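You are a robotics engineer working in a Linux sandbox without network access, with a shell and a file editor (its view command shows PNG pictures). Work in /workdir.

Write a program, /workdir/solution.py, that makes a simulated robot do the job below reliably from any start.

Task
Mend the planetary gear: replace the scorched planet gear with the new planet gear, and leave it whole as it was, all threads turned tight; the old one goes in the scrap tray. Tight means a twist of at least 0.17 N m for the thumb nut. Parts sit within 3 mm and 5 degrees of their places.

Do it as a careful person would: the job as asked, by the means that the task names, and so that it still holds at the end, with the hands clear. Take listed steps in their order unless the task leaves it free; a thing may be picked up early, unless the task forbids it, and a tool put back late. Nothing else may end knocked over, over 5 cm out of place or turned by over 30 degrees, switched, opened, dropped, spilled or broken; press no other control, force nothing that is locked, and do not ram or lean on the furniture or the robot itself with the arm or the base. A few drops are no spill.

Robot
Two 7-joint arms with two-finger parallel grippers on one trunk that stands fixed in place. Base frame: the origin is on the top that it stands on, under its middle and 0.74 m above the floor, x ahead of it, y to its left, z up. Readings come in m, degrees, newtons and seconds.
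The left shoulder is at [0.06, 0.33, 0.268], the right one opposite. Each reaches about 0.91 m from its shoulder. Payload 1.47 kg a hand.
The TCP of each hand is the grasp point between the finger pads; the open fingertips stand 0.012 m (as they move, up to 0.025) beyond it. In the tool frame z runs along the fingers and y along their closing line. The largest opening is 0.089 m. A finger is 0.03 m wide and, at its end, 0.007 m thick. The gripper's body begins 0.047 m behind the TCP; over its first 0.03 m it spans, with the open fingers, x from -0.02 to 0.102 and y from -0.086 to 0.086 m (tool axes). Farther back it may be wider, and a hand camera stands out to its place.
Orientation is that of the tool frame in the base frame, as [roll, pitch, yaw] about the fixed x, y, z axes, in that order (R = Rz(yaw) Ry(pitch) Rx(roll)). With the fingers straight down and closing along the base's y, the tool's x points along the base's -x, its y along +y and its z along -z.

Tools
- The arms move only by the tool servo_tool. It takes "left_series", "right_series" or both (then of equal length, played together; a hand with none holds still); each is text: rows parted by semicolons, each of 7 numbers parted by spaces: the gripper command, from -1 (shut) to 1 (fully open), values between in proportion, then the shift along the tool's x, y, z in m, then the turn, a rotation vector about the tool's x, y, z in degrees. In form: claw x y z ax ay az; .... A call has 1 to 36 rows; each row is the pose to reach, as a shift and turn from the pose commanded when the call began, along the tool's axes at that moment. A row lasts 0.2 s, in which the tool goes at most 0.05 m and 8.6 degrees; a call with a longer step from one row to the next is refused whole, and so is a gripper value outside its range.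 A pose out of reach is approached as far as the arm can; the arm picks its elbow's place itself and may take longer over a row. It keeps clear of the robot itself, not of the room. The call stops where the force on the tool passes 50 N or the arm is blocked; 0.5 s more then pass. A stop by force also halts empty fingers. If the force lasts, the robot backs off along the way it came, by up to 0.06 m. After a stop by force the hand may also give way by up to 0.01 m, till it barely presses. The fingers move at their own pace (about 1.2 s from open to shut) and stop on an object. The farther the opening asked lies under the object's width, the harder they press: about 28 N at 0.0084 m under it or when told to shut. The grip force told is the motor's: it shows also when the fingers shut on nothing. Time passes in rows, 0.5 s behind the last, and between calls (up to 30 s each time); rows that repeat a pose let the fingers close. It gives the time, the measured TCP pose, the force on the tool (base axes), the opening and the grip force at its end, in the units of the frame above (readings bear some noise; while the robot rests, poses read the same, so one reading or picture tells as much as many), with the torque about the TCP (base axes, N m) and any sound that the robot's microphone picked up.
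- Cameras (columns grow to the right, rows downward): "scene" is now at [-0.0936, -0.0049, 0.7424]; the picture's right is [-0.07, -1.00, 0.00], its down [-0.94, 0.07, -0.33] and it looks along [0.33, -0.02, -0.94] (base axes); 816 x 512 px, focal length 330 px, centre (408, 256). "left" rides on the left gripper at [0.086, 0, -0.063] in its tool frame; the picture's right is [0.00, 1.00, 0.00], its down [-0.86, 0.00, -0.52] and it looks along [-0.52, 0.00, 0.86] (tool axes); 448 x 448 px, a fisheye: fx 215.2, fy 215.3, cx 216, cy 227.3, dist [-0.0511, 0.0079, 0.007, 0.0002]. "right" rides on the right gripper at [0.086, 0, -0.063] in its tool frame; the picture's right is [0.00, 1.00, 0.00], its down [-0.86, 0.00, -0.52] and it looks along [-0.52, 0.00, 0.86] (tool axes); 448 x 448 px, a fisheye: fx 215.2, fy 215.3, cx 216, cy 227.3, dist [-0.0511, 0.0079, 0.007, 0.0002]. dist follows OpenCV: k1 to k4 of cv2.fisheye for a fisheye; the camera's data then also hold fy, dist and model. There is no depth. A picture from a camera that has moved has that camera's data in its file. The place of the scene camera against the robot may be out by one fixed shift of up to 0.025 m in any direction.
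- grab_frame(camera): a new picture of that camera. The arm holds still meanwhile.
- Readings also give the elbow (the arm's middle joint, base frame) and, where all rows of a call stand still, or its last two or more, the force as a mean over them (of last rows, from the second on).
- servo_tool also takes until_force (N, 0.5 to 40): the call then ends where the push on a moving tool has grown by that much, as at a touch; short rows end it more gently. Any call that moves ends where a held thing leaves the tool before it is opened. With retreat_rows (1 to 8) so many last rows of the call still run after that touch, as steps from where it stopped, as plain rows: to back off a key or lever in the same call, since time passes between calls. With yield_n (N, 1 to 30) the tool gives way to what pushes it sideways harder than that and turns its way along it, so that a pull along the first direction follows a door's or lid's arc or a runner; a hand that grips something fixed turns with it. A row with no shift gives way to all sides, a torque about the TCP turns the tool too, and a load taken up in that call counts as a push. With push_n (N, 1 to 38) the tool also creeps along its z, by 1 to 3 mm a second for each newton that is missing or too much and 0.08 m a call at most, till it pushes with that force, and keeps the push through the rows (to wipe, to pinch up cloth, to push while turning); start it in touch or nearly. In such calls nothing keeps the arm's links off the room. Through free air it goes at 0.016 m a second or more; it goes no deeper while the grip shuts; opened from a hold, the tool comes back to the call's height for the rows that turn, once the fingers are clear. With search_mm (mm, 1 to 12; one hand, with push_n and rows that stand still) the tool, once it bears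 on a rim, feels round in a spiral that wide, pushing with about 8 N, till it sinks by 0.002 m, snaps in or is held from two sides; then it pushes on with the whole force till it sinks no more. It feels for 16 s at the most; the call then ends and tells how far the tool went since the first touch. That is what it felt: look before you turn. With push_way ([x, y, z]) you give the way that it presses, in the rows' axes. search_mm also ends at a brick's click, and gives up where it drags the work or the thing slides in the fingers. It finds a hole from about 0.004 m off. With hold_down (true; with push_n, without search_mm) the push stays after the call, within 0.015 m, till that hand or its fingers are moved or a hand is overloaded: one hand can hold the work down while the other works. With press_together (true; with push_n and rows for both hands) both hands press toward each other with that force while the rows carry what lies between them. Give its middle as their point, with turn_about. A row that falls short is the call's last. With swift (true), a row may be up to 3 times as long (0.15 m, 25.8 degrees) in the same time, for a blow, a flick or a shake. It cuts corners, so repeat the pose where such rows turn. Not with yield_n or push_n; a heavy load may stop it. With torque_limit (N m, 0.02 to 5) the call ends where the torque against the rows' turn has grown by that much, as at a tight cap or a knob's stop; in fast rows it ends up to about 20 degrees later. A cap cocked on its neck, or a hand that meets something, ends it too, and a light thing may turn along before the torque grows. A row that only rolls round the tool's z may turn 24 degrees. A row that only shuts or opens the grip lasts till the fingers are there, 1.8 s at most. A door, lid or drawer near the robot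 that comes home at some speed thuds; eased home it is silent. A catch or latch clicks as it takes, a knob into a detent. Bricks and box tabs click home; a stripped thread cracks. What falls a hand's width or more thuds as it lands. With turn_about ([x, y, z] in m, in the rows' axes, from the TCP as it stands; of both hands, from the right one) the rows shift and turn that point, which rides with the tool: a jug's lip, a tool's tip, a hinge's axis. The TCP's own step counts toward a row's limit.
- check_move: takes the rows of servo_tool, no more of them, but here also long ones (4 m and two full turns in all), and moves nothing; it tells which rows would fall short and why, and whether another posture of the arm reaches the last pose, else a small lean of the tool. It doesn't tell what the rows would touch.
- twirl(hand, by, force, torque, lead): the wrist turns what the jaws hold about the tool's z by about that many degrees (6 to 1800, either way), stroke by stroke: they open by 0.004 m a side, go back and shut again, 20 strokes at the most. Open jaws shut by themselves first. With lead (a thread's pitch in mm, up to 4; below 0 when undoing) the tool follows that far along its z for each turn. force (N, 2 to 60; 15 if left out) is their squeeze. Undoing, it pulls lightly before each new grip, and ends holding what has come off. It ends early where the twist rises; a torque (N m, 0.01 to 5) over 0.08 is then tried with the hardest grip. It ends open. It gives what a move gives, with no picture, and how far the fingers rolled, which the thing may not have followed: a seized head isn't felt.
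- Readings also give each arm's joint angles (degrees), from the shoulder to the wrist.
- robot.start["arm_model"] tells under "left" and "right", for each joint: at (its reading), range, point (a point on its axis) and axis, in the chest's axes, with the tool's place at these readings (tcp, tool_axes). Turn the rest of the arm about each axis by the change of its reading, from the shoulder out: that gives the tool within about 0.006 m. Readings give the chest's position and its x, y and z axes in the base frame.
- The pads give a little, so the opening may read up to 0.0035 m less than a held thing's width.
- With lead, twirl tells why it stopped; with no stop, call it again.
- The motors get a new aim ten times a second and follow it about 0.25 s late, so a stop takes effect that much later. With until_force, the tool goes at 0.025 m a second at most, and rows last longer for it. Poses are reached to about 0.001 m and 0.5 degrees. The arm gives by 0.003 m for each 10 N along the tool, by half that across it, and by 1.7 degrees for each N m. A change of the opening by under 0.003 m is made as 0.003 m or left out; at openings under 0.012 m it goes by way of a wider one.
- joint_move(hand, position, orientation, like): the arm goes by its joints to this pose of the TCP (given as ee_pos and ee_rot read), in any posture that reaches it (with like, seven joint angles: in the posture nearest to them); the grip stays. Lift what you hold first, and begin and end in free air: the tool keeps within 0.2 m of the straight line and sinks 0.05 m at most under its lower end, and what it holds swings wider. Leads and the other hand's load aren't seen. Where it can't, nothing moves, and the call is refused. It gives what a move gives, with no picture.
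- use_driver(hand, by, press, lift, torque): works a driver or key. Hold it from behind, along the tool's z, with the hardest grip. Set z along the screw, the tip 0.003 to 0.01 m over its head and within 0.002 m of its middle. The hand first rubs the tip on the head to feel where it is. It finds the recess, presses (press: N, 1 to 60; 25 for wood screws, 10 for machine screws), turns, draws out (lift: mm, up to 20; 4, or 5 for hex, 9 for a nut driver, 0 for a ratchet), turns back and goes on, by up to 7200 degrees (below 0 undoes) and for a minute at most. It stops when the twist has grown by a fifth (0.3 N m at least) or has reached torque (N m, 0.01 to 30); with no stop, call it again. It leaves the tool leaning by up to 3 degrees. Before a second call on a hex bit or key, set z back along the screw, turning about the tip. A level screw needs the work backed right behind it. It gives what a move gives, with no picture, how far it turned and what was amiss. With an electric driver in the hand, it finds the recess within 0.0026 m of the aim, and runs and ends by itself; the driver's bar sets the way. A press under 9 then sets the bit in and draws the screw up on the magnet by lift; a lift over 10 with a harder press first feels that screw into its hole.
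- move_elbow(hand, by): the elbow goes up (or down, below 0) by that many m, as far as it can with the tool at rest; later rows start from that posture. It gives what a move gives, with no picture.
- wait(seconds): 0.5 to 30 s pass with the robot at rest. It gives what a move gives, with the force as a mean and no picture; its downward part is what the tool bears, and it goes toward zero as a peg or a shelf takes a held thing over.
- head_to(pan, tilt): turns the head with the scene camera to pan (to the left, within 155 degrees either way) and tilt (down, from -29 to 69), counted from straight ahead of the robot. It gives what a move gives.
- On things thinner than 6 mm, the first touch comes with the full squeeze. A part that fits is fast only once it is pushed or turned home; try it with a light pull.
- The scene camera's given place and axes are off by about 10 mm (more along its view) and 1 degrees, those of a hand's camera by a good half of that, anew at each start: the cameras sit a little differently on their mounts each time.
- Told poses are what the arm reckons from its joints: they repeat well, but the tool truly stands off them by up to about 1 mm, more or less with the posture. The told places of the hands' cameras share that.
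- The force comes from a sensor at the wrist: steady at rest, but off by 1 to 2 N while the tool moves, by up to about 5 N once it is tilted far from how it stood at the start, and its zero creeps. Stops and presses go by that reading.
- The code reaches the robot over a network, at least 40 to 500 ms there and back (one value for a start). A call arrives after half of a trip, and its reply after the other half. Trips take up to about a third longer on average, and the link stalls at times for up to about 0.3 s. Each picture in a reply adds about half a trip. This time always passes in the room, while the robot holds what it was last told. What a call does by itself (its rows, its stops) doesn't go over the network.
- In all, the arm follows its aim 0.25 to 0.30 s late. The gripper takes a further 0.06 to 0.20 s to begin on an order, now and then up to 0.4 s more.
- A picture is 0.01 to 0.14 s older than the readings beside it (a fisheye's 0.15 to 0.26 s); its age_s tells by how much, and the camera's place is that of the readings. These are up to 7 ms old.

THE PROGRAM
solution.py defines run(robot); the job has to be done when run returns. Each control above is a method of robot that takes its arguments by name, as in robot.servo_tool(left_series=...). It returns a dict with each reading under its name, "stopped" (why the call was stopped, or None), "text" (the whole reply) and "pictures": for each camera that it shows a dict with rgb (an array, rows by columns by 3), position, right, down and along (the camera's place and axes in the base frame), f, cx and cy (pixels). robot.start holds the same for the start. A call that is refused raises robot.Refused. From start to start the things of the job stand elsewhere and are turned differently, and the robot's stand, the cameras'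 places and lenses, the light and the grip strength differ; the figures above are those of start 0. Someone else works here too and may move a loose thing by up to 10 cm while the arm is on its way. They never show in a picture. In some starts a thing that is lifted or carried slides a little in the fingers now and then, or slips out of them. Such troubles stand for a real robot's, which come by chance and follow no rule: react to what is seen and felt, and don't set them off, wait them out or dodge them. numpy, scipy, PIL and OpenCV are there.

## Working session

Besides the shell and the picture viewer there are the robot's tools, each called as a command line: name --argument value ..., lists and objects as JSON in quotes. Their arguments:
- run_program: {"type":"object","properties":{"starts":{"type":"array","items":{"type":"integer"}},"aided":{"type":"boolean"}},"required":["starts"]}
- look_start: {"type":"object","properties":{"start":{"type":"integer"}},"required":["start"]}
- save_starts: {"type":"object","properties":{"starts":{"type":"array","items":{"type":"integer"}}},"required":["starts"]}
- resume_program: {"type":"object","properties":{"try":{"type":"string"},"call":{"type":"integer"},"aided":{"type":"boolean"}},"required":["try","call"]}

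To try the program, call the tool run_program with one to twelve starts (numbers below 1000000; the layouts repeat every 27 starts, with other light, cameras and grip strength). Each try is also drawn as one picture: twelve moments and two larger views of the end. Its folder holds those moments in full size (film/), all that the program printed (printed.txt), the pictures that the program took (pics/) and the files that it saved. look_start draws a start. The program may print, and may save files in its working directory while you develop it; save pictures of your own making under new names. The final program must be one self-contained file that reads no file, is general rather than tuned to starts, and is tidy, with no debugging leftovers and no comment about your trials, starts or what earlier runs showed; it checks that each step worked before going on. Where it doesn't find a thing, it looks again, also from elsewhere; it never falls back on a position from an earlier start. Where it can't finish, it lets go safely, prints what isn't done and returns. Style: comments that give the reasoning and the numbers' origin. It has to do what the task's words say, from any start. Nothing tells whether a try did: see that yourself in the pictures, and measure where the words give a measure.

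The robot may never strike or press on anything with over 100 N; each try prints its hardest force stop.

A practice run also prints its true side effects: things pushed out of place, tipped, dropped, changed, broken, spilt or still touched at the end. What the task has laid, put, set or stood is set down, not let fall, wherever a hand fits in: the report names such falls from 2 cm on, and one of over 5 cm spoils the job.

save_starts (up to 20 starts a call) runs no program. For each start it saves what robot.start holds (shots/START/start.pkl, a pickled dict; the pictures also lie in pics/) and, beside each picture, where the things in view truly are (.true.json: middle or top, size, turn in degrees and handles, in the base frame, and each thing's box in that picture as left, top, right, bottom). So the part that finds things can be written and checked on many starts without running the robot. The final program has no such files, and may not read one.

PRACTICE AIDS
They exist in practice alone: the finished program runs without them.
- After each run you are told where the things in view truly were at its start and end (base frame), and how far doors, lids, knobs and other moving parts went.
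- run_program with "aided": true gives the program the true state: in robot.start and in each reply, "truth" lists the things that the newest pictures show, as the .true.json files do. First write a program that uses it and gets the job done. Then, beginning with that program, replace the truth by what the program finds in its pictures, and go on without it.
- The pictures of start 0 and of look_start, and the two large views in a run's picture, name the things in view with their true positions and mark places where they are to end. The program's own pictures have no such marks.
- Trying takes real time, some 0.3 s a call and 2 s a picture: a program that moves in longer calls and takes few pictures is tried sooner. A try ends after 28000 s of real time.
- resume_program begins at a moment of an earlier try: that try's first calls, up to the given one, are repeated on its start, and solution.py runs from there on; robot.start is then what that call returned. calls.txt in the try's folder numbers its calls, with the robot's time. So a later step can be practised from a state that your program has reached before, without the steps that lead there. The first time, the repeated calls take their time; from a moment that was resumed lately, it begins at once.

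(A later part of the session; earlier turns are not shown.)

View /workdir/shots/0/pics/000_scene.png

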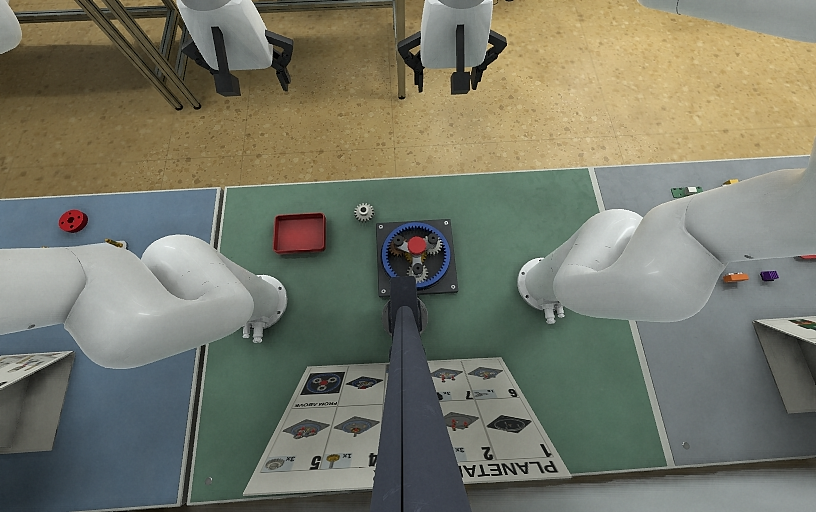

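```bash
cd /workdir; cat > tool_over.py <<'E'
import json,pickle,cv2,numpy as np
ims=[]
for s in range(27):
    t=json.load(open(f'shots/{s}/pics/000_scene.true.json'))['things']
    st=pickle.load(open(f'shots/{s}/start.pkl','rb'))
    print('---',s,st['left_ee_pos'],st['right_ee_pos'],st['head pan, tilt'],st['pictures']['scene']['position'],st['pictures']['scene']['f'])
    for x in t:
        print('   ',x['name'],x.get('centre',x.get('top')),x['size'],x['yaw'])
    im=cv2.imread(f'shots/{s}/pics/000_scene.png')
    ims.append(im[130:400,230:600])
rows=[np.hstack(ims[i:i+5]+[np.zeros_like(ims[0])]*(5-len(ims[i:i+5]))) for i in range(0,27,5)]
cv2.imwrite('pics/over.png',np.vstack(rows))
E
python3 tool_over.py
```

```text
--- 0 [0.3976, 0.2371, 0.2937] [0.3785, -0.1003, 0.2957] [-4.2, 70.7] [-0.0936 -0.0049  0.7424] 329.5
    ring gear [0.145, -0.035, 0.022] [0.157, 0.158, 0.016] -180.0
    planet gear [0.1, -0.035, 0.026] [0.05, 0.049, 0.024] -170.0
    planet gear [0.168, -0.074, 0.026] [0.05, 0.049, 0.024] -50.0
    planet gear [0.268, 0.085, 0.012] [0.05, 0.049, 0.024] 5.0
    sun gear [0.145, -0.035, 0.045] [0.05, 0.049, 0.062] -180.0
    planet carrier [0.134, -0.035, 0.049] [0.1, 0.09, 0.02] 90.0
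    thumb nut [0.1, -0.035, 0.056] [0.023, 0.023, 0.022] 90.0
    thumb nut [0.167, -0.074, 0.056] [0.023, 0.023, 0.022] 90.0
    thumb nut [0.168, 0.004, 0.056] [0.023, 0.023, 0.022] 90.0
    hand wheel [0.145, -0.035, 0.078] [0.039, 0.039, 0.027] -180.0
    scorched planet gear [0.167, 0.004, 0.026] [0.05, 0.049, 0.024] 70.0
    scrap [0.22, 0.24, 0.004] [0.114, 0.089] 90.0
    scrap tray [0.22, 0.24, 0.012] [0.12, 0.095, 0.024] 90.0
--- 1 [0.4102, 0.4324, 0.2769] [0.4554, 0.0814, 0.2938] [25.2, 68.2] [-0.0954  0.0305  0.7454] 374.4
    ring gear [0.145, 0.065, 0.022] [0.157, 0.158, 0.016] -180.0
    planet gear [0.1, 0.065, 0.026] [0.05, 0.049, 0.024] -170.0
    planet gear [0.168, 0.026, 0.026] [0.05, 0.049, 0.024] -50.0
    planet gear [0.2, 0.224, 0.012] [0.05, 0.049, 0.024] -124.0
    sun gear [0.145, 0.065, 0.045] [0.05, 0.049, 0.062] -180.0
    planet carrier [0.134, 0.065, 0.049] [0.1, 0.09, 0.02] 90.0
    thumb nut [0.1, 0.065, 0.056] [0.023, 0.023, 0.022] 90.0
    thumb nut [0.167, 0.026, 0.056] [0.023, 0.023, 0.022] 90.0
    thumb nut [0.168, 0.104, 0.056] [0.023, 0.023, 0.022] 90.0
    hand wheel [0.145, 0.065, 0.078] [0.039, 0.039, 0.027] -180.0
    scorched planet gear [0.167, 0.104, 0.026] [0.05, 0.049, 0.024] 70.0
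    scrap [0.22, 0.34, 0.004] [0.114, 0.089] 90.0
    scrap tray [0.22, 0.34, 0.012] [0.12, 0.095, 0.024] 90.0
--- 2 [0.344, 0.5348, 0.3673] [0.3838, 0.0774, 0.3221] [14.7, 69.7] [-0.0936  0.0174  0.7437] 346.7
    ring gear [0.145, 0.065, 0.022] [0.157, 0.158, 0.016] -180.0
    planet gear [0.1, 0.065, 0.026] [0.05, 0.049, 0.024] -170.0
    planet gear [0.168, 0.026, 0.026] [0.05, 0.049, 0.024] -50.0
    planet gear [0.215, 0.207, 0.012] [0.05, 0.049, 0.024] 66.0
    sun gear [0.145, 0.065, 0.045] [0.05, 0.049, 0.062] -180.0
    planet carrier [0.134, 0.065, 0.049] [0.1, 0.09, 0.02] 90.0
    thumb nut [0.1, 0.065, 0.056] [0.023, 0.023, 0.022] 90.0
    thumb nut [0.167, 0.026, 0.056] [0.023, 0.023, 0.022] 90.0
    thumb nut [0.168, 0.104, 0.056] [0.023, 0.023, 0.022] 90.0
    hand wheel [0.145, 0.065, 0.078] [0.039, 0.039, 0.027] -180.0
    scorched planet gear [0.167, 0.104, 0.026] [0.05, 0.049, 0.024] 70.0
    scrap [0.22, 0.34, 0.004] [0.114, 0.089] 90.0
    scrap tray [0.22, 0.34, 0.012] [0.12, 0.095, 0.024] 90.0
--- 3 [0.3442, 0.1866, 0.3348] [0.3823, -0.082, 0.29] [11.9, 68.0] [-0.0896  0.0149  0.7458] 402.4
    ring gear [0.145, -0.035, 0.022] [0.157, 0.158, 0.016] -180.0
    planet gear [0.1, -0.035, 0.026] [0.05, 0.049, 0.024] -170.0
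    planet gear [0.168, -0.074, 0.026] [0.05, 0.049, 0.024] -50.0
    planet gear [0.05, 0.123, 0.012] [0.05, 0.049, 0.024] -21.0
    sun gear [0.145, -0.035, 0.045] [0.05, 0.049, 0.062] -180.0
    planet carrier [0.134, -0.035, 0.049] [0.1, 0.09, 0.02] 90.0
    thumb nut [0.1, -0.035, 0.056] [0.023, 0.023, 0.022] 90.0
    thumb nut [0.167, -0.074, 0.056] [0.023, 0.023, 0.022] 90.0
    thumb nut [0.168, 0.004, 0.056] [0.023, 0.023, 0.022] 90.0
    hand wheel [0.145, -0.035, 0.078] [0.039, 0.039, 0.027] -180.0
    scorched planet gear [0.167, 0.004, 0.026] [0.05, 0.049, 0.024] 70.0
    scrap [0.22, 0.24, 0.004] [0.114, 0.089] 90.0
    scrap tray [0.22, 0.24, 0.012] [0.12, 0.095, 0.024] 90.0
--- 4 [0.3625, 0.149, 0.3314] [0.3999, -0.2327, 0.2727] [-20.8, 61.7] [-0.0817 -0.0297  0.7544] 327.5
    ring gear [0.155, 0.035, 0.022] [0.157, 0.158, 0.016] 0.0
    planet gear [0.2, 0.035, 0.026] [0.05, 0.049, 0.024] 10.0
    planet gear [0.133, 0.074, 0.026] [0.05, 0.049, 0.024] 130.0
    planet gear [0.097, -0.091, 0.012] [0.05, 0.049, 0.024] -69.0
    sun gear [0.155, 0.035, 0.045] [0.05, 0.049, 0.062] 0.0
    planet carrier [0.166, 0.035, 0.049] [0.1, 0.09, 0.02] -90.0
    thumb nut [0.2, 0.035, 0.056] [0.023, 0.023, 0.022] -90.0
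    thumb nut [0.133, 0.074, 0.056] [0.023, 0.023, 0.022] -90.0
    thumb nut [0.132, -0.004, 0.056] [0.023, 0.023, 0.022] -90.0
    hand wheel [0.155, 0.035, 0.078] [0.039, 0.039, 0.027] 0.0
    scorched planet gear [0.132, -0.004, 0.026] [0.05, 0.049, 0.024] -110.0
    scrap [0.104, -0.211, 0.004] [0.114, 0.089] -169.0
    leaflet [0.436, 0.068, 0.133] [0.42, 0.193, 0.265] -106.0
    scrap tray [0.104, -0.211, 0.012] [0.12, 0.095, 0.024] -169.0
--- 5 [0.3857, 0.0675, 0.3551] [0.438, -0.3049, 0.2781] [26.4, 68.8] [-0.0969  0.0312  0.7448] 406.1
    ring gear [0.145, -0.085, 0.022] [0.157, 0.158, 0.016] -180.0
    planet gear [0.1, -0.085, 0.026] [0.05, 0.049, 0.024] -170.0
    planet gear [0.168, -0.124, 0.026] [0.05, 0.049, 0.024] -50.0
    planet gear [0.18, 0.079, 0.012] [0.05, 0.049, 0.024] 97.0
    sun gear [0.145, -0.085, 0.045] [0.05, 0.049, 0.062] -180.0
    planet carrier [0.134, -0.085, 0.049] [0.1, 0.09, 0.02] 90.0
    thumb nut [0.1, -0.085, 0.056] [0.023, 0.023, 0.022] 90.0
    thumb nut [0.167, -0.124, 0.056] [0.023, 0.023, 0.022] 90.0
    thumb nut [0.168, -0.046, 0.056] [0.023, 0.023, 0.022] 90.0
    hand wheel [0.145, -0.085, 0.078] [0.039, 0.039, 0.027] -180.0
    scorched planet gear [0.167, -0.046, 0.026] [0.05, 0.049, 0.024] 70.0
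    scrap [0.22, 0.19, 0.004] [0.114, 0.089] 90.0
    scrap tray [0.22, 0.19, 0.012] [0.12, 0.095, 0.024] 90.0
--- 6 [0.4097, 0.2154, 0.3246] [0.3832, -0.0812, 0.3167] [0.1, 62.1] [-7.710e-02  2.000e-04  7.537e-01] 340.6
    ring gear [0.145, -0.035, 0.022] [0.157, 0.158, 0.016] -180.0
    planet gear [0.1, -0.035, 0.026] [0.05, 0.049, 0.024] -170.0
    planet gear [0.168, -0.074, 0.026] [0.05, 0.049, 0.024] -50.0
    planet gear [0.123, 0.099, 0.012] [0.05, 0.049, 0.024] -75.0
    sun gear [0.145, -0.035, 0.045] [0.05, 0.049, 0.062] -180.0
    planet carrier [0.134, -0.035, 0.049] [0.1, 0.09, 0.02] 90.0
    thumb nut [0.1, -0.035, 0.056] [0.023, 0.023, 0.022] 90.0
    thumb nut [0.167, -0.074, 0.056] [0.023, 0.023, 0.022] 90.0
    thumb nut [0.168, 0.004, 0.056] [0.023, 0.023, 0.022] 90.0
    hand wheel [0.145, -0.035, 0.078] [0.039, 0.039, 0.027] -180.0
    scorched planet gear [0.167, 0.004, 0.026] [0.05, 0.049, 0.024] 70.0
    scrap [0.22, 0.24, 0.004] [0.114, 0.089] 90.0
    scrap tray [0.22, 0.24, 0.012] [0.12, 0.095, 0.024] 90.0
--- 7 [0.3497, 0.1754, 0.3257] [0.3597, -0.1543, 0.3228] [23.8, 64.0] [-0.0872  0.0321  0.7511] 391.7
    ring gear [0.145, -0.035, 0.022] [0.157, 0.158, 0.016] -180.0
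    planet gear [0.1, -0.035, 0.026] [0.05, 0.049, 0.024] -170.0
    planet gear [0.168, -0.074, 0.026] [0.05, 0.049, 0.024] -50.0
    planet gear [0.07, 0.156, 0.012] [0.05, 0.049, 0.024] -170.0
    sun gear [0.145, -0.035, 0.045] [0.05, 0.049, 0.062] -180.0
    planet carrier [0.134, -0.035, 0.049] [0.1, 0.09, 0.02] 90.0
    thumb nut [0.1, -0.035, 0.056] [0.023, 0.023, 0.022] 90.0
    thumb nut [0.167, -0.074, 0.056] [0.023, 0.023, 0.022] 90.0
    thumb nut [0.168, 0.004, 0.056] [0.023, 0.023, 0.022] 90.0
    hand wheel [0.145, -0.035, 0.078] [0.039, 0.039, 0.027] -180.0
    scorched planet gear [0.167, 0.004, 0.026] [0.05, 0.049, 0.024] 70.0
    scrap [0.288, 0.141, 0.004] [0.114, 0.089] 57.0
    scrap tray [0.288, 0.141, 0.012] [0.12, 0.095, 0.024] 57.0
--- 8 [0.3757, 0.1101, 0.3557] [0.5501, -0.3303, 0.2171] [-21.4, 63.7] [-0.0855 -0.0291  0.7514] 350.4
    ring gear [0.155, 0.035, 0.022] [0.157, 0.158, 0.016] 0.0
    planet gear [0.2, 0.035, 0.026] [0.05, 0.049, 0.024] 10.0
    planet gear [0.132, 0.074, 0.026] [0.05, 0.049, 0.024] 130.0
    planet gear [0.182, -0.222, 0.012] [0.05, 0.049, 0.024] 122.0
    sun gear [0.155, 0.035, 0.045] [0.05, 0.049, 0.062] 0.0
    planet carrier [0.166, 0.035, 0.049] [0.1, 0.09, 0.02] -90.0
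    thumb nut [0.2, 0.035, 0.056] [0.023, 0.023, 0.022] -90.0
    thumb nut [0.133, 0.074, 0.056] [0.023, 0.023, 0.022] -90.0
    thumb nut [0.132, -0.004, 0.056] [0.023, 0.023, 0.022] -90.0
    hand wheel [0.155, 0.035, 0.078] [0.039, 0.039, 0.027] 0.0
    scorched planet gear [0.133, -0.004, 0.026] [0.05, 0.049, 0.024] -110.0
    scrap [0.015, -0.151, 0.004] [0.114, 0.089] 177.0
    leaflet [0.368, 0.099, 0.133] [0.42, 0.193, 0.265] -88.0
--- 9 [0.3802, 0.0945, 0.3059] [0.337, -0.1998, 0.3577] [-27.7, 71.7] [-0.1029 -0.03    0.7413] 346.9
    ring gear [0.155, 0.035, 0.022] [0.157, 0.158, 0.016] 0.0
    planet gear [0.2, 0.035, 0.026] [0.05, 0.049, 0.024] 10.0
    planet gear [0.132, 0.074, 0.026] [0.05, 0.049, 0.024] 130.0
    planet gear [0.177, -0.119, 0.012] [0.05, 0.049, 0.024] -37.0
    sun gear [0.155, 0.035, 0.045] [0.05, 0.049, 0.062] 0.0
    planet carrier [0.166, 0.035, 0.049] [0.1, 0.09, 0.02] -90.0
    thumb nut [0.2, 0.035, 0.056] [0.023, 0.023, 0.022] -90.0
    thumb nut [0.133, 0.074, 0.056] [0.023, 0.023, 0.022] -90.0
    thumb nut [0.132, -0.004, 0.056] [0.023, 0.023, 0.022] -90.0
    hand wheel [0.155, 0.035, 0.078] [0.039, 0.039, 0.027] 0.0
    scorched planet gear [0.133, -0.004, 0.026] [0.05, 0.049, 0.024] -110.0
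    scrap [0.033, -0.184, 0.004] [0.114, 0.089] -98.0
    leaflet [0.459, -0.041, 0.133] [0.42, 0.193, 0.265] -84.0
--- 10 [0.3581, 0.294, 0.333] [0.3829, -0.0824, 0.3592] [10.0, 69.2] [-0.0914  0.0121  0.7443] 392.0
    ring gear [0.145, 0.015, 0.022] [0.157, 0.158, 0.016] -180.0
    planet gear [0.1, 0.015, 0.026] [0.05, 0.049, 0.024] -170.0
    planet gear [0.168, -0.024, 0.026] [0.05, 0.049, 0.024] -50.0
    planet gear [0.292, 0.029, 0.012] [0.05, 0.049, 0.024] 80.0
    sun gear [0.145, 0.015, 0.045] [0.05, 0.049, 0.062] -180.0
    planet carrier [0.134, 0.015, 0.049] [0.1, 0.09, 0.02] 90.0
    thumb nut [0.1, 0.015, 0.056] [0.023, 0.023, 0.022] 90.0
    thumb nut [0.167, -0.024, 0.056] [0.023, 0.023, 0.022] 90.0
    thumb nut [0.168, 0.054, 0.056] [0.023, 0.023, 0.022] 90.0
    hand wheel [0.145, 0.015, 0.078] [0.039, 0.039, 0.027] -180.0
    scorched planet gear [0.167, 0.054, 0.026] [0.05, 0.049, 0.024] 70.0
    scrap [0.175, 0.186, 0.004] [0.114, 0.089] -78.0
    scrap tray [0.175, 0.186, 0.012] [0.12, 0.095, 0.024] -78.0
--- 11 [0.3775, 0.1041, 0.2904] [0.3471, -0.1817, 0.3361] [-1.2, 71.8] [-0.0956 -0.0013  0.7413] 393.0
    ring gear [0.155, 0.035, 0.022] [0.157, 0.158, 0.016] 0.0
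    planet gear [0.2, 0.035, 0.026] [0.05, 0.049, 0.024] 10.0
    planet gear [0.133, 0.074, 0.026] [0.05, 0.049, 0.024] 130.0
    planet gear [0.158, -0.159, 0.012] [0.05, 0.049, 0.024] -86.0
    sun gear [0.155, 0.035, 0.045] [0.05, 0.049, 0.062] 0.0
    planet carrier [0.166, 0.035, 0.049] [0.1, 0.09, 0.02] -90.0
    thumb nut [0.2, 0.035, 0.056] [0.023, 0.023, 0.022] -90.0
    thumb nut [0.133, 0.074, 0.056] [0.023, 0.023, 0.022] -90.0
    thumb nut [0.132, -0.004, 0.056] [0.023, 0.023, 0.022] -90.0
    hand wheel [0.155, 0.035, 0.078] [0.039, 0.039, 0.027] 0.0
    scorched planet gear [0.132, -0.004, 0.026] [0.05, 0.049, 0.024] -110.0
    scrap [0.007, -0.138, 0.004] [0.114, 0.089] -97.0
    leaflet [0.467, -0.005, 0.133] [0.42, 0.193, 0.265] -102.0
--- 12 [0.3847, 0.0751, 0.315] [0.4095, -0.2151, 0.3263] [18.9, 62.9] [-0.0828  0.0263  0.7526] 340.9
    ring gear [0.145, -0.085, 0.022] [0.157, 0.158, 0.016] -180.0
    planet gear [0.1, -0.085, 0.026] [0.05, 0.049, 0.024] -170.0
    planet gear [0.168, -0.124, 0.026] [0.05, 0.049, 0.024] -50.0
    planet gear [0.245, 0.072, 0.012] [0.05, 0.049, 0.024] -49.0
    sun gear [0.145, -0.085, 0.045] [0.05, 0.049, 0.062] -180.0
    planet carrier [0.134, -0.085, 0.049] [0.1, 0.09, 0.02] 90.0
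    thumb nut [0.1, -0.085, 0.056] [0.023, 0.023, 0.022] 90.0
    thumb nut [0.167, -0.124, 0.056] [0.023, 0.023, 0.022] 90.0
    thumb nut [0.168, -0.046, 0.056] [0.023, 0.023, 0.022] 90.0
    hand wheel [0.145, -0.085, 0.078] [0.039, 0.039, 0.027] -180.0
    scorched planet gear [0.167, -0.046, 0.026] [0.05, 0.049, 0.024] 70.0
    scrap [0.22, 0.19, 0.004] [0.114, 0.089] 90.0
    scrap tray [0.22, 0.19, 0.012] [0.12, 0.095, 0.024] 90.0
--- 13 [0.3844, 0.2584, 0.3131] [0.4597, -0.0566, 0.2727] [-22.5, 70.9] [-0.0989 -0.0253  0.7423] 353.1
    ring gear [0.155, 0.035, 0.022] [0.157, 0.158, 0.016] 0.0
    planet gear [0.2, 0.035, 0.026] [0.05, 0.049, 0.024] 10.0
    planet gear [0.133, 0.074, 0.026] [0.05, 0.049, 0.024] 130.0
    planet gear [0.089, 0.176, 0.012] [0.05, 0.049, 0.024] -176.0
    sun gear [0.155, 0.035, 0.045] [0.05, 0.049, 0.062] 0.0
    planet carrier [0.166, 0.035, 0.049] [0.1, 0.09, 0.02] -90.0
    thumb nut [0.2, 0.035, 0.056] [0.023, 0.023, 0.022] -90.0
    thumb nut [0.133, 0.074, 0.056] [0.023, 0.023, 0.022] -90.0
    thumb nut [0.132, -0.004, 0.056] [0.023, 0.023, 0.022] -90.0
    hand wheel [0.155, 0.035, 0.078] [0.039, 0.039, 0.027] 0.0
    scorched planet gear [0.132, -0.004, 0.026] [0.05, 0.049, 0.024] -110.0
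    scrap [0.116, -0.14, 0.004] [0.114, 0.089] 150.0
    leaflet [0.463, 0.063, 0.133] [0.42, 0.193, 0.265] -90.0
    scrap tray [0.116, -0.14, 0.012] [0.12, 0.095, 0.024] 150.0
--- 14 [0.3457, 0.5046, 0.3306] [0.5154, 0.0423, 0.2598] [29.0, 68.1] [-0.0973  0.0347  0.7455] 334.7
    ring gear [0.145, 0.065, 0.022] [0.157, 0.158, 0.016] -180.0
    planet gear [0.1, 0.065, 0.026] [0.05, 0.049, 0.024] -170.0
    planet gear [0.168, 0.026, 0.026] [0.05, 0.049, 0.024] -50.0
    planet gear [0.283, 0.182, 0.012] [0.05, 0.049, 0.024] -72.0
    sun gear [0.145, 0.065, 0.045] [0.05, 0.049, 0.062] -180.0
    planet carrier [0.134, 0.065, 0.049] [0.1, 0.09, 0.02] 90.0
    thumb nut [0.1, 0.065, 0.056] [0.023, 0.023, 0.022] 90.0
    thumb nut [0.167, 0.026, 0.056] [0.023, 0.023, 0.022] 90.0
    thumb nut [0.168, 0.104, 0.056] [0.023, 0.023, 0.022] 90.0
    hand wheel [0.145, 0.065, 0.078] [0.039, 0.039, 0.027] -180.0
    scorched planet gear [0.167, 0.104, 0.026] [0.05, 0.049, 0.024] 70.0
    scrap [0.22, 0.34, 0.004] [0.114, 0.089] 90.0
    scrap tray [0.22, 0.34, 0.012] [0.12, 0.095, 0.024] 90.0
--- 15 [0.3803, 0.0934, 0.3217] [0.4543, -0.2837, 0.2633] [-29.4, 60.3] [-0.085  -0.0423  0.7564] 402.6
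    ring gear [0.155, 0.035, 0.022] [0.157, 0.158, 0.016] 0.0
    planet gear [0.2, 0.035, 0.026] [0.05, 0.049, 0.024] 10.0
    planet gear [0.133, 0.074, 0.026] [0.05, 0.049, 0.024] 130.0
    planet gear [0.156, -0.159, 0.012] [0.05, 0.049, 0.024] 120.0
    sun gear [0.155, 0.035, 0.045] [0.05, 0.049, 0.062] 0.0
    planet carrier [0.166, 0.035, 0.049] [0.1, 0.09, 0.02] -90.0
    thumb nut [0.2, 0.035, 0.056] [0.023, 0.023, 0.022] -90.0
    thumb nut [0.133, 0.074, 0.056] [0.023, 0.023, 0.022] -90.0
    thumb nut [0.132, -0.004, 0.056] [0.023, 0.023, 0.022] -90.0
    hand wheel [0.155, 0.035, 0.078] [0.039, 0.039, 0.027] 0.0
    scorched planet gear [0.132, -0.004, 0.026] [0.05, 0.049, 0.024] -110.0
    scrap [0.019, -0.173, 0.004] [0.114, 0.089] 43.0
    leaflet [0.449, 0.026, 0.133] [0.42, 0.193, 0.265] -90.0
--- 16 [0.3622, 0.1483, 0.3665] [0.5498, -0.33, 0.216] [-30.7, 70.0] [-0.1015 -0.0347  0.7433] 349.5
    ring gear [0.155, 0.035, 0.022] [0.157, 0.158, 0.016] 0.0
    planet gear [0.2, 0.035, 0.026] [0.05, 0.049, 0.024] 10.0
    planet gear [0.132, 0.074, 0.026] [0.05, 0.049, 0.024] 130.0
    planet gear [0.185, -0.12, 0.012] [0.05, 0.049, 0.024] -139.0
    sun gear [0.155, 0.035, 0.045] [0.05, 0.049, 0.062] 0.0
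    planet carrier [0.166, 0.035, 0.049] [0.1, 0.09, 0.02] -90.0
    thumb nut [0.2, 0.035, 0.056] [0.023, 0.023, 0.022] -90.0
    thumb nut [0.133, 0.074, 0.056] [0.023, 0.023, 0.022] -90.0
    thumb nut [0.132, -0.004, 0.056] [0.023, 0.023, 0.022] -90.0
    hand wheel [0.155, 0.035, 0.078] [0.039, 0.039, 0.027] 0.0
    scorched planet gear [0.133, -0.004, 0.026] [0.05, 0.049, 0.024] -110.0
    scrap [0.022, -0.155, 0.004] [0.114, 0.089] -76.0
    leaflet [0.349, 0.121, 0.133] [0.42, 0.193, 0.265] -90.0
--- 17 [0.3537, 0.1684, 0.3281] [0.4223, -0.1897, 0.3076] [-19.8, 57.6] [-0.0746 -0.0307  0.7605] 320.8
    ring gear [0.155, 0.035, 0.022] [0.157, 0.158, 0.016] 0.0
    planet gear [0.2, 0.035, 0.026] [0.05, 0.049, 0.024] 10.0
    planet gear [0.133, 0.074, 0.026] [0.05, 0.049, 0.024] 130.0
    planet gear [0.149, -0.116, 0.012] [0.05, 0.049, 0.024] 21.0
    sun gear [0.155, 0.035, 0.045] [0.05, 0.049, 0.062] 0.0
    planet carrier [0.166, 0.035, 0.049] [0.1, 0.09, 0.02] -90.0
    thumb nut [0.2, 0.035, 0.056] [0.023, 0.023, 0.022] -90.0
    thumb nut [0.133, 0.074, 0.056] [0.023, 0.023, 0.022] -90.0
    thumb nut [0.132, -0.004, 0.056] [0.023, 0.023, 0.022] -90.0
    hand wheel [0.155, 0.035, 0.078] [0.039, 0.039, 0.027] 0.0
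    scorched planet gear [0.132, -0.004, 0.026] [0.05, 0.049, 0.024] -110.0
    scrap [0.042, -0.148, 0.004] [0.114, 0.089] 97.0
    leaflet [0.445, 0.158, 0.133] [0.42, 0.193, 0.265] -71.0
--- 18 [0.3775, 0.2683, 0.2976] [0.4402, -0.1429, 0.2951] [9.8, 66.1] [-0.0855  0.0128  0.7482] 416.5
    ring gear [0.145, -0.035, 0.022] [0.157, 0.158, 0.016] -180.0
    planet gear [0.1, -0.035, 0.026] [0.05, 0.049, 0.024] -170.0
    planet gear [0.168, -0.074, 0.026] [0.05, 0.049, 0.024] -50.0
    planet gear [0.116, 0.167, 0.012] [0.05, 0.049, 0.024] 130.0
    sun gear [0.145, -0.035, 0.045] [0.05, 0.049, 0.062] -180.0
    planet carrier [0.134, -0.035, 0.049] [0.1, 0.09, 0.02] 90.0
    thumb nut [0.1, -0.035, 0.056] [0.023, 0.023, 0.022] 90.0
    thumb nut [0.167, -0.074, 0.056] [0.023, 0.023, 0.022] 90.0
    thumb nut [0.168, 0.004, 0.056] [0.023, 0.023, 0.022] 90.0
    hand wheel [0.145, -0.035, 0.078] [0.039, 0.039, 0.027] -180.0
    scorched planet gear [0.167, 0.004, 0.026] [0.05, 0.049, 0.024] 70.0
    scrap [0.22, 0.24, 0.004] [0.114, 0.089] 90.0
    scrap tray [0.22, 0.24, 0.012] [0.12, 0.095, 0.024] 90.0
--- 19 [0.4292, 0.1727, 0.285] [0.404, -0.2251, 0.2695] [0.8, 64.1] [-0.0808  0.0011  0.7509] 367.1
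    ring gear [0.155, 0.035, 0.022] [0.157, 0.158, 0.016] 0.0
    planet gear [0.2, 0.035, 0.026] [0.05, 0.049, 0.024] 10.0
    planet gear [0.133, 0.074, 0.026] [0.05, 0.049, 0.024] 130.0
    planet gear [0.221, -0.125, 0.012] [0.05, 0.049, 0.024] -88.0
    sun gear [0.155, 0.035, 0.045] [0.05, 0.049, 0.062] 0.0
    planet carrier [0.166, 0.035, 0.049] [0.1, 0.09, 0.02] -90.0
    thumb nut [0.2, 0.035, 0.056] [0.023, 0.023, 0.022] -90.0
    thumb nut [0.133, 0.074, 0.056] [0.023, 0.023, 0.022] -90.0
    thumb nut [0.132, -0.004, 0.056] [0.023, 0.023, 0.022] -90.0
    hand wheel [0.155, 0.035, 0.078] [0.039, 0.039, 0.027] 0.0
    scorched planet gear [0.132, -0.004, 0.026] [0.05, 0.049, 0.024] -110.0
    scrap [0.04, -0.17, 0.004] [0.114, 0.089] -65.0
    leaflet [0.454, 0.001, 0.133] [0.42, 0.193, 0.265] -104.0
--- 20 [0.3601, 0.153, 0.3499] [0.3647, -0.1427, 0.362] [-45.2, 68.8] [-0.1103 -0.0499  0.7448] 341.0
    ring gear [0.155, 0.035, 0.022] [0.157, 0.158, 0.016] 0.0
    planet gear [0.2, 0.035, 0.026] [0.05, 0.049, 0.024] 10.0
    planet gear [0.133, 0.074, 0.026] [0.05, 0.049, 0.024] 130.0
    planet gear [0.141, -0.095, 0.012] [0.05, 0.049, 0.024] 67.0
    sun gear [0.155, 0.035, 0.045] [0.05, 0.049, 0.062] 0.0
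    planet carrier [0.166, 0.035, 0.049] [0.1, 0.09, 0.02] -90.0
    thumb nut [0.2, 0.035, 0.056] [0.023, 0.023, 0.022] -90.0
    thumb nut [0.133, 0.074, 0.056] [0.023, 0.023, 0.022] -90.0
    thumb nut [0.132, -0.004, 0.056] [0.023, 0.023, 0.022] -90.0
    hand wheel [0.155, 0.035, 0.078] [0.039, 0.039, 0.027] 0.0
    scorched planet gear [0.132, -0.004, 0.026] [0.05, 0.049, 0.024] -110.0
    scrap [0.012, -0.157, 0.004] [0.114, 0.089] -68.0
    leaflet [0.489, 0.1, 0.133] [0.42, 0.193, 0.265] -96.0
--- 21 [0.4485, 0.1141, 0.2678] [0.3275, -0.2141, 0.3545] [-38.9, 68.8] [-0.1052 -0.0442  0.7448] 376.9
    ring gear [0.155, 0.035, 0.022] [0.157, 0.158, 0.016] 0.0
    planet gear [0.2, 0.035, 0.026] [0.05, 0.049, 0.024] 10.0
    planet gear [0.133, 0.074, 0.026] [0.05, 0.049, 0.024] 130.0
    planet gear [0.044, -0.095, 0.012] [0.05, 0.049, 0.024] 85.0
    sun gear [0.155, 0.035, 0.045] [0.05, 0.049, 0.062] 0.0
    planet carrier [0.166, 0.035, 0.049] [0.1, 0.09, 0.02] -90.0
    thumb nut [0.2, 0.035, 0.056] [0.023, 0.023, 0.022] -90.0
    thumb nut [0.133, 0.074, 0.056] [0.023, 0.023, 0.022] -90.0
    thumb nut [0.132, -0.004, 0.056] [0.023, 0.023, 0.022] -90.0
    hand wheel [0.155, 0.035, 0.078] [0.039, 0.039, 0.027] 0.0
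    scorched planet gear [0.132, -0.004, 0.026] [0.05, 0.049, 0.024] -110.0
    scrap [0.109, -0.209, 0.004] [0.114, 0.089] -167.0
    leaflet [0.439, -0.03, 0.133] [0.42, 0.193, 0.265] -84.0
    scrap tray [0.109, -0.209, 0.012] [0.12, 0.095, 0.024] -167.0
--- 22 [0.431, 0.1692, 0.2908] [0.3658, -0.1399, 0.3649] [-6.6, 69.0] [-0.0906 -0.0079  0.7444] 326.8
    ring gear [0.155, 0.035, 0.022] [0.157, 0.158, 0.016] 0.0
    planet gear [0.2, 0.035, 0.026] [0.05, 0.049, 0.024] 10.0
    planet gear [0.133, 0.074, 0.026] [0.05, 0.049, 0.024] 130.0
    planet gear [0.21, -0.113, 0.012] [0.05, 0.049, 0.024] -23.0
    sun gear [0.155, 0.035, 0.045] [0.05, 0.049, 0.062] 0.0
    planet carrier [0.166, 0.035, 0.049] [0.1, 0.09, 0.02] -90.0
    thumb nut [0.2, 0.035, 0.056] [0.023, 0.023, 0.022] -90.0
    thumb nut [0.133, 0.074, 0.056] [0.023, 0.023, 0.022] -90.0
    thumb nut [0.132, -0.004, 0.056] [0.023, 0.023, 0.022] -90.0
    hand wheel [0.155, 0.035, 0.078] [0.039, 0.039, 0.027] 0.0
    scorched planet gear [0.132, -0.004, 0.026] [0.05, 0.049, 0.024] -110.0
    scrap [0.074, -0.147, 0.004] [0.114, 0.089] -2.0
    leaflet [0.426, 0.116, 0.133] [0.42, 0.193, 0.265] -105.0
--- 23 [0.3432, 0.188, 0.3577] [0.4418, -0.1378, 0.292] [2.0, 62.0] [-0.077   0.0029  0.7538] 363.3
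    ring gear [0.155, 0.035, 0.022] [0.157, 0.158, 0.016] 0.0
    planet gear [0.2, 0.035, 0.026] [0.05, 0.049, 0.024] 10.0
    planet gear [0.133, 0.074, 0.026] [0.05, 0.049, 0.024] 130.0
    planet gear [0.007, 0.165, 0.012] [0.05, 0.049, 0.024] -62.0
    sun gear [0.155, 0.035, 0.045] [0.05, 0.049, 0.062] 0.0
    planet carrier [0.166, 0.035, 0.049] [0.1, 0.09, 0.02] -90.0
    thumb nut [0.2, 0.035, 0.056] [0.023, 0.023, 0.022] -90.0
    thumb nut [0.133, 0.074, 0.056] [0.023, 0.023, 0.022] -90.0
    thumb nut [0.132, -0.004, 0.056] [0.023, 0.023, 0.022] -90.0
    hand wheel [0.155, 0.035, 0.078] [0.039, 0.039, 0.027] 0.0
    scorched planet gear [0.132, -0.004, 0.026] [0.05, 0.049, 0.024] -110.0
    scrap [0.15, -0.195, 0.004] [0.114, 0.089] 81.0
    leaflet [0.448, 0.159, 0.133] [0.42, 0.193, 0.265] -93.0
    scrap tray [0.15, -0.195, 0.012] [0.12, 0.095, 0.024] 81.0
--- 24 [0.4052, 0.2236, 0.2973] [0.3777, -0.1031, 0.3093] [22.2, 61.6] [-0.0823  0.0317  0.7545] 373.3
    ring gear [0.145, -0.035, 0.022] [0.157, 0.158, 0.016] -180.0
    planet gear [0.1, -0.035, 0.026] [0.05, 0.049, 0.024] -170.0
    planet gear [0.168, -0.074, 0.026] [0.05, 0.049, 0.024] -50.0
    planet gear [0.309, 0.117, 0.012] [0.05, 0.049, 0.024] -142.0
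    sun gear [0.145, -0.035, 0.045] [0.05, 0.049, 0.062] -180.0
    planet carrier [0.134, -0.035, 0.049] [0.1, 0.09, 0.02] 90.0
    thumb nut [0.1, -0.035, 0.056] [0.023, 0.023, 0.022] 90.0
    thumb nut [0.167, -0.074, 0.056] [0.023, 0.023, 0.022] 90.0
    thumb nut [0.168, 0.004, 0.056] [0.023, 0.023, 0.022] 90.0
    hand wheel [0.145, -0.035, 0.078] [0.039, 0.039, 0.027] -180.0
    scorched planet gear [0.167, 0.004, 0.026] [0.05, 0.049, 0.024] 70.0
    scrap [0.22, 0.24, 0.004] [0.114, 0.089] 90.0
    scrap tray [0.22, 0.24, 0.012] [0.12, 0.095, 0.024] 90.0
--- 25 [0.4053, 0.2231, 0.2595] [0.3787, -0.0964, 0.3341] [34.8, 64.0] [-0.0946  0.0454  0.7511] 402.4
    ring gear [0.145, -0.035, 0.022] [0.157, 0.158, 0.016] -180.0
    planet gear [0.1, -0.035, 0.026] [0.05, 0.049, 0.024] -170.0
    planet gear [0.168, -0.074, 0.026] [0.05, 0.049, 0.024] -50.0
    planet gear [0.131, 0.118, 0.012] [0.05, 0.049, 0.024] -82.0
    sun gear [0.145, -0.035, 0.045] [0.05, 0.049, 0.062] -180.0
    planet carrier [0.134, -0.035, 0.049] [0.1, 0.09, 0.02] 90.0
    thumb nut [0.1, -0.035, 0.056] [0.023, 0.023, 0.022] 90.0
    thumb nut [0.167, -0.074, 0.056] [0.023, 0.023, 0.022] 90.0
    thumb nut [0.168, 0.004, 0.056] [0.023, 0.023, 0.022] 90.0
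    hand wheel [0.145, -0.035, 0.078] [0.039, 0.039, 0.027] -180.0
    scorched planet gear [0.167, 0.004, 0.026] [0.05, 0.049, 0.024] 70.0
    scrap [0.22, 0.24, 0.004] [0.114, 0.089] 90.0
    scrap tray [0.22, 0.24, 0.012] [0.12, 0.095, 0.024] 90.0
--- 26 [0.3417, 0.191, 0.3403] [0.378, -0.1015, 0.3462] [25.5, 62.3] [-0.0855  0.0355  0.7534] 317.0
    ring gear [0.145, -0.035, 0.022] [0.157, 0.158, 0.016] -180.0
    planet gear [0.1, -0.035, 0.026] [0.05, 0.049, 0.024] -170.0
    planet gear [0.168, -0.074, 0.026] [0.05, 0.049, 0.024] -50.0
    planet gear [0.113, 0.105, 0.012] [0.05, 0.049, 0.024] 109.0
    sun gear [0.145, -0.035, 0.045] [0.05, 0.049, 0.062] -180.0
    planet carrier [0.134, -0.035, 0.049] [0.1, 0.09, 0.02] 90.0
    thumb nut [0.1, -0.035, 0.056] [0.023, 0.023, 0.022] 90.0
    thumb nut [0.167, -0.074, 0.056] [0.023, 0.023, 0.022] 90.0
    thumb nut [0.168, 0.004, 0.056] [0.023, 0.023, 0.022] 90.0
    hand wheel [0.145, -0.035, 0.078] [0.039, 0.039, 0.027] -180.0
    scorched planet gear [0.167, 0.004, 0.026] [0.05, 0.049, 0.024] 70.0
    scrap [0.22, 0.24, 0.004] [0.114, 0.089] 90.0
    scrap tray [0.22, 0.24, 0.012] [0.12, 0.095, 0.024] 90.0
```

View /workdir/pics/over.png

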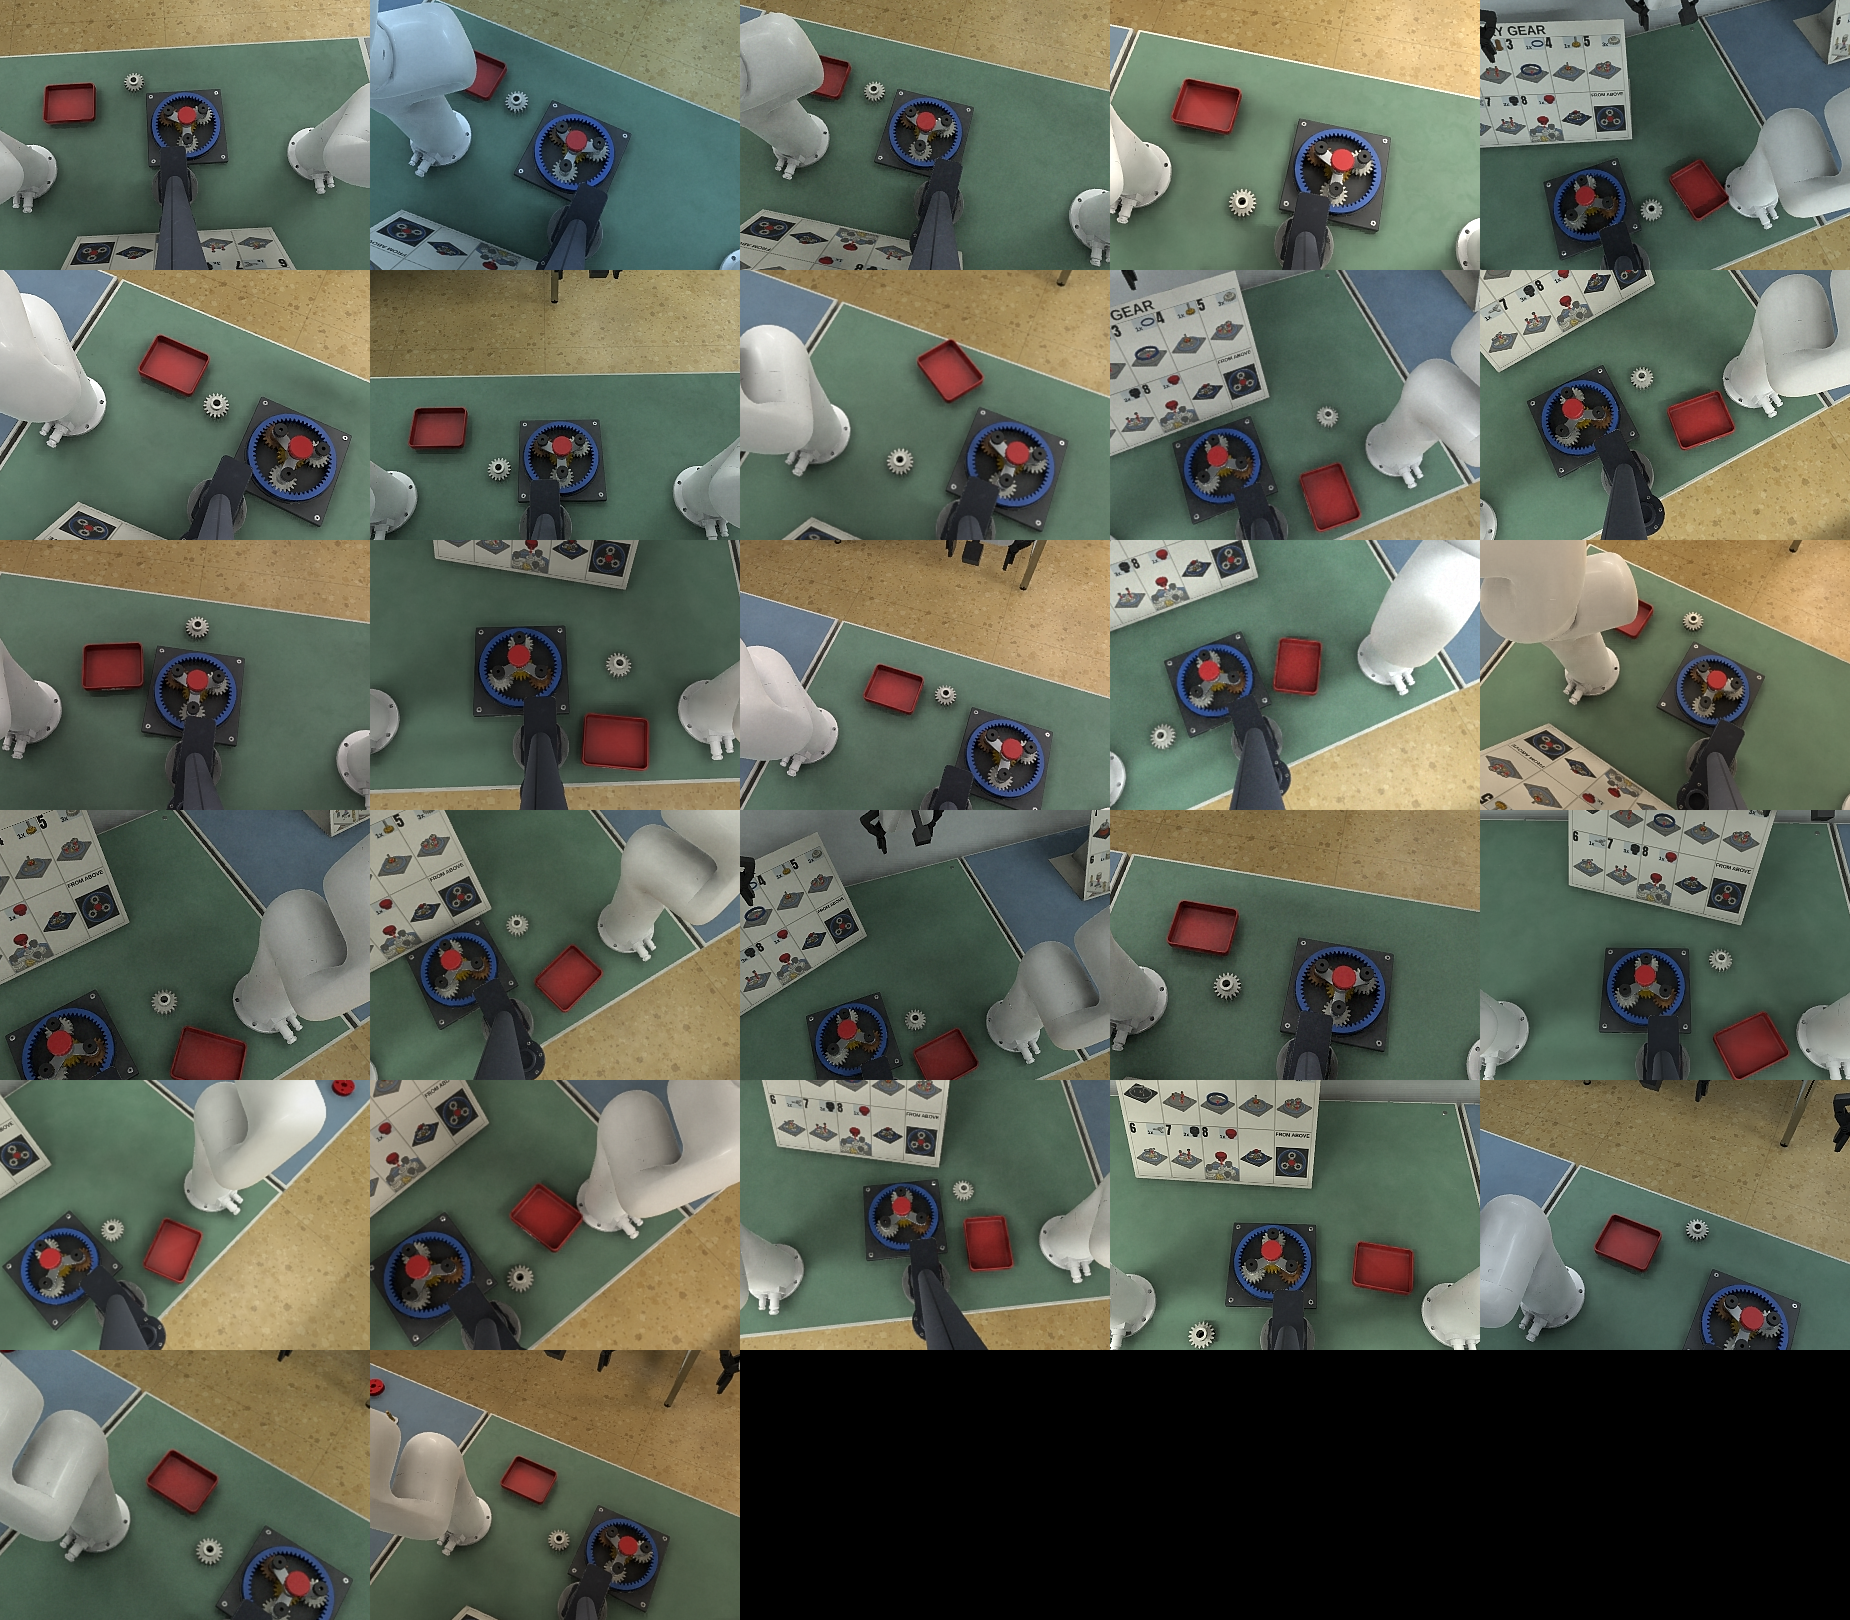

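```bash
cd /workdir; python3 -c "
import cv2
im=cv2.imread('shots/15/pics/000_scene.png')
cv2.imwrite('pics/a.png',cv2.resize(im[30:300,60:400],None,fx=3,fy=3,interpolation=cv2.INTER_CUBIC))
"
```

```text
(no output)
```

View /workdir/pics/a.png

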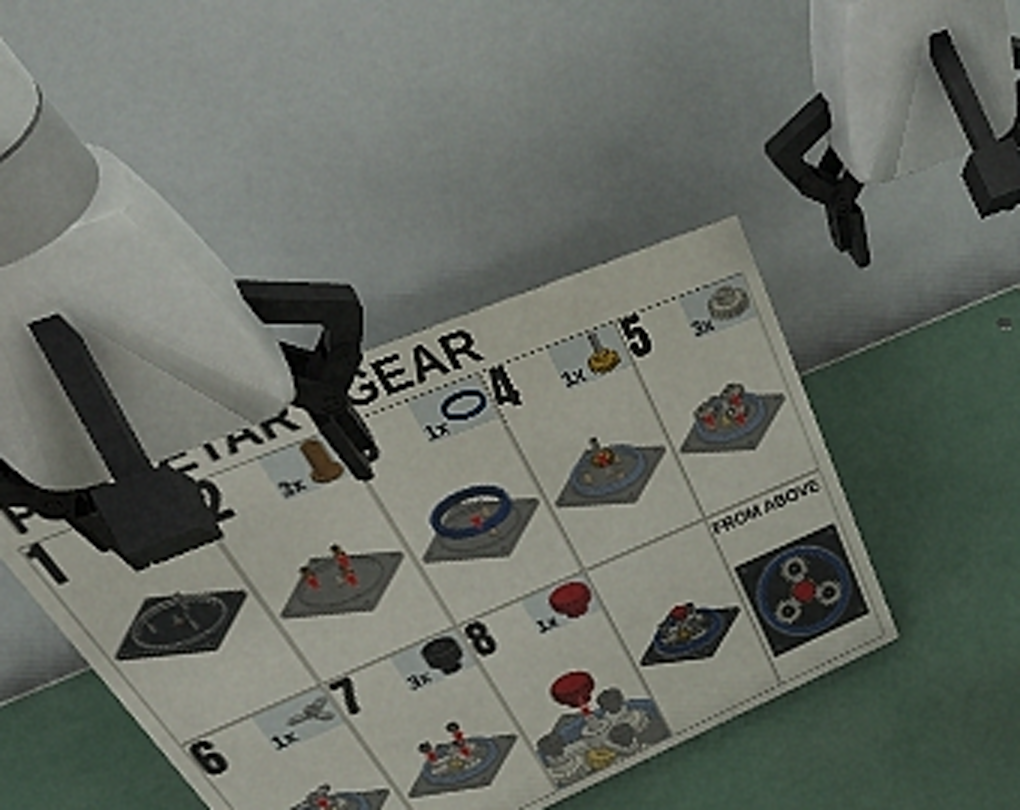

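```bash
cd /workdir; mkdir -p dev; cat > dev/base.py <<'E'
import numpy as np, cv2, pickle, math
from scipy.spatial.transform import Rotation as Rot

def rotm(rpy): return Rot.from_euler('xyz', rpy, degrees=True).as_matrix()
def down(yaw):
    """tool pointing down, its x (camera side) along azimuth yaw"""
    c,s=math.cos(math.radians(yaw)),math.sin(math.radians(yaw))
    return np.array([[c,s,0],[s,-c,0],[0,0,-1.]])
def rpy(R): return Rot.from_matrix(R).as_euler('xyz',degrees=True).tolist()
E
cat dev/base.py > solution.py; cat >> solution.py <<'E'
def run(robot):
    s=robot.start
    print([m for m in dir(robot) if not m.startswith('_')])
    tr={t['name']:t for t in s['truth']} if isinstance(s['truth'],list) else s['truth']
    print(s['truth'])
    c=np.array(tr['ring gear']['centre'])
    for hand in ('left','right'):
      for yaw in range(-180,180,30):
        p0=np.array(s[hand+'_ee_pos']); R0=rotm(s[hand+'_ee_rot'])
        p=np.array([c[0],c[1],0.12]); R=down(yaw)
        d=R0.T@(p-p0); rv=Rot.from_matrix(R0.T@R).as_rotvec(degrees=True)
        try:
            r=robot.check_move(**{hand+'_series':'1 %f %f %f %f %f %f'%(*d,*rv)})
            print(hand,yaw,r['text'])
        except robot.Refused as e: print(hand,yaw,'refused',e)
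E
```

```text
(no output)
```

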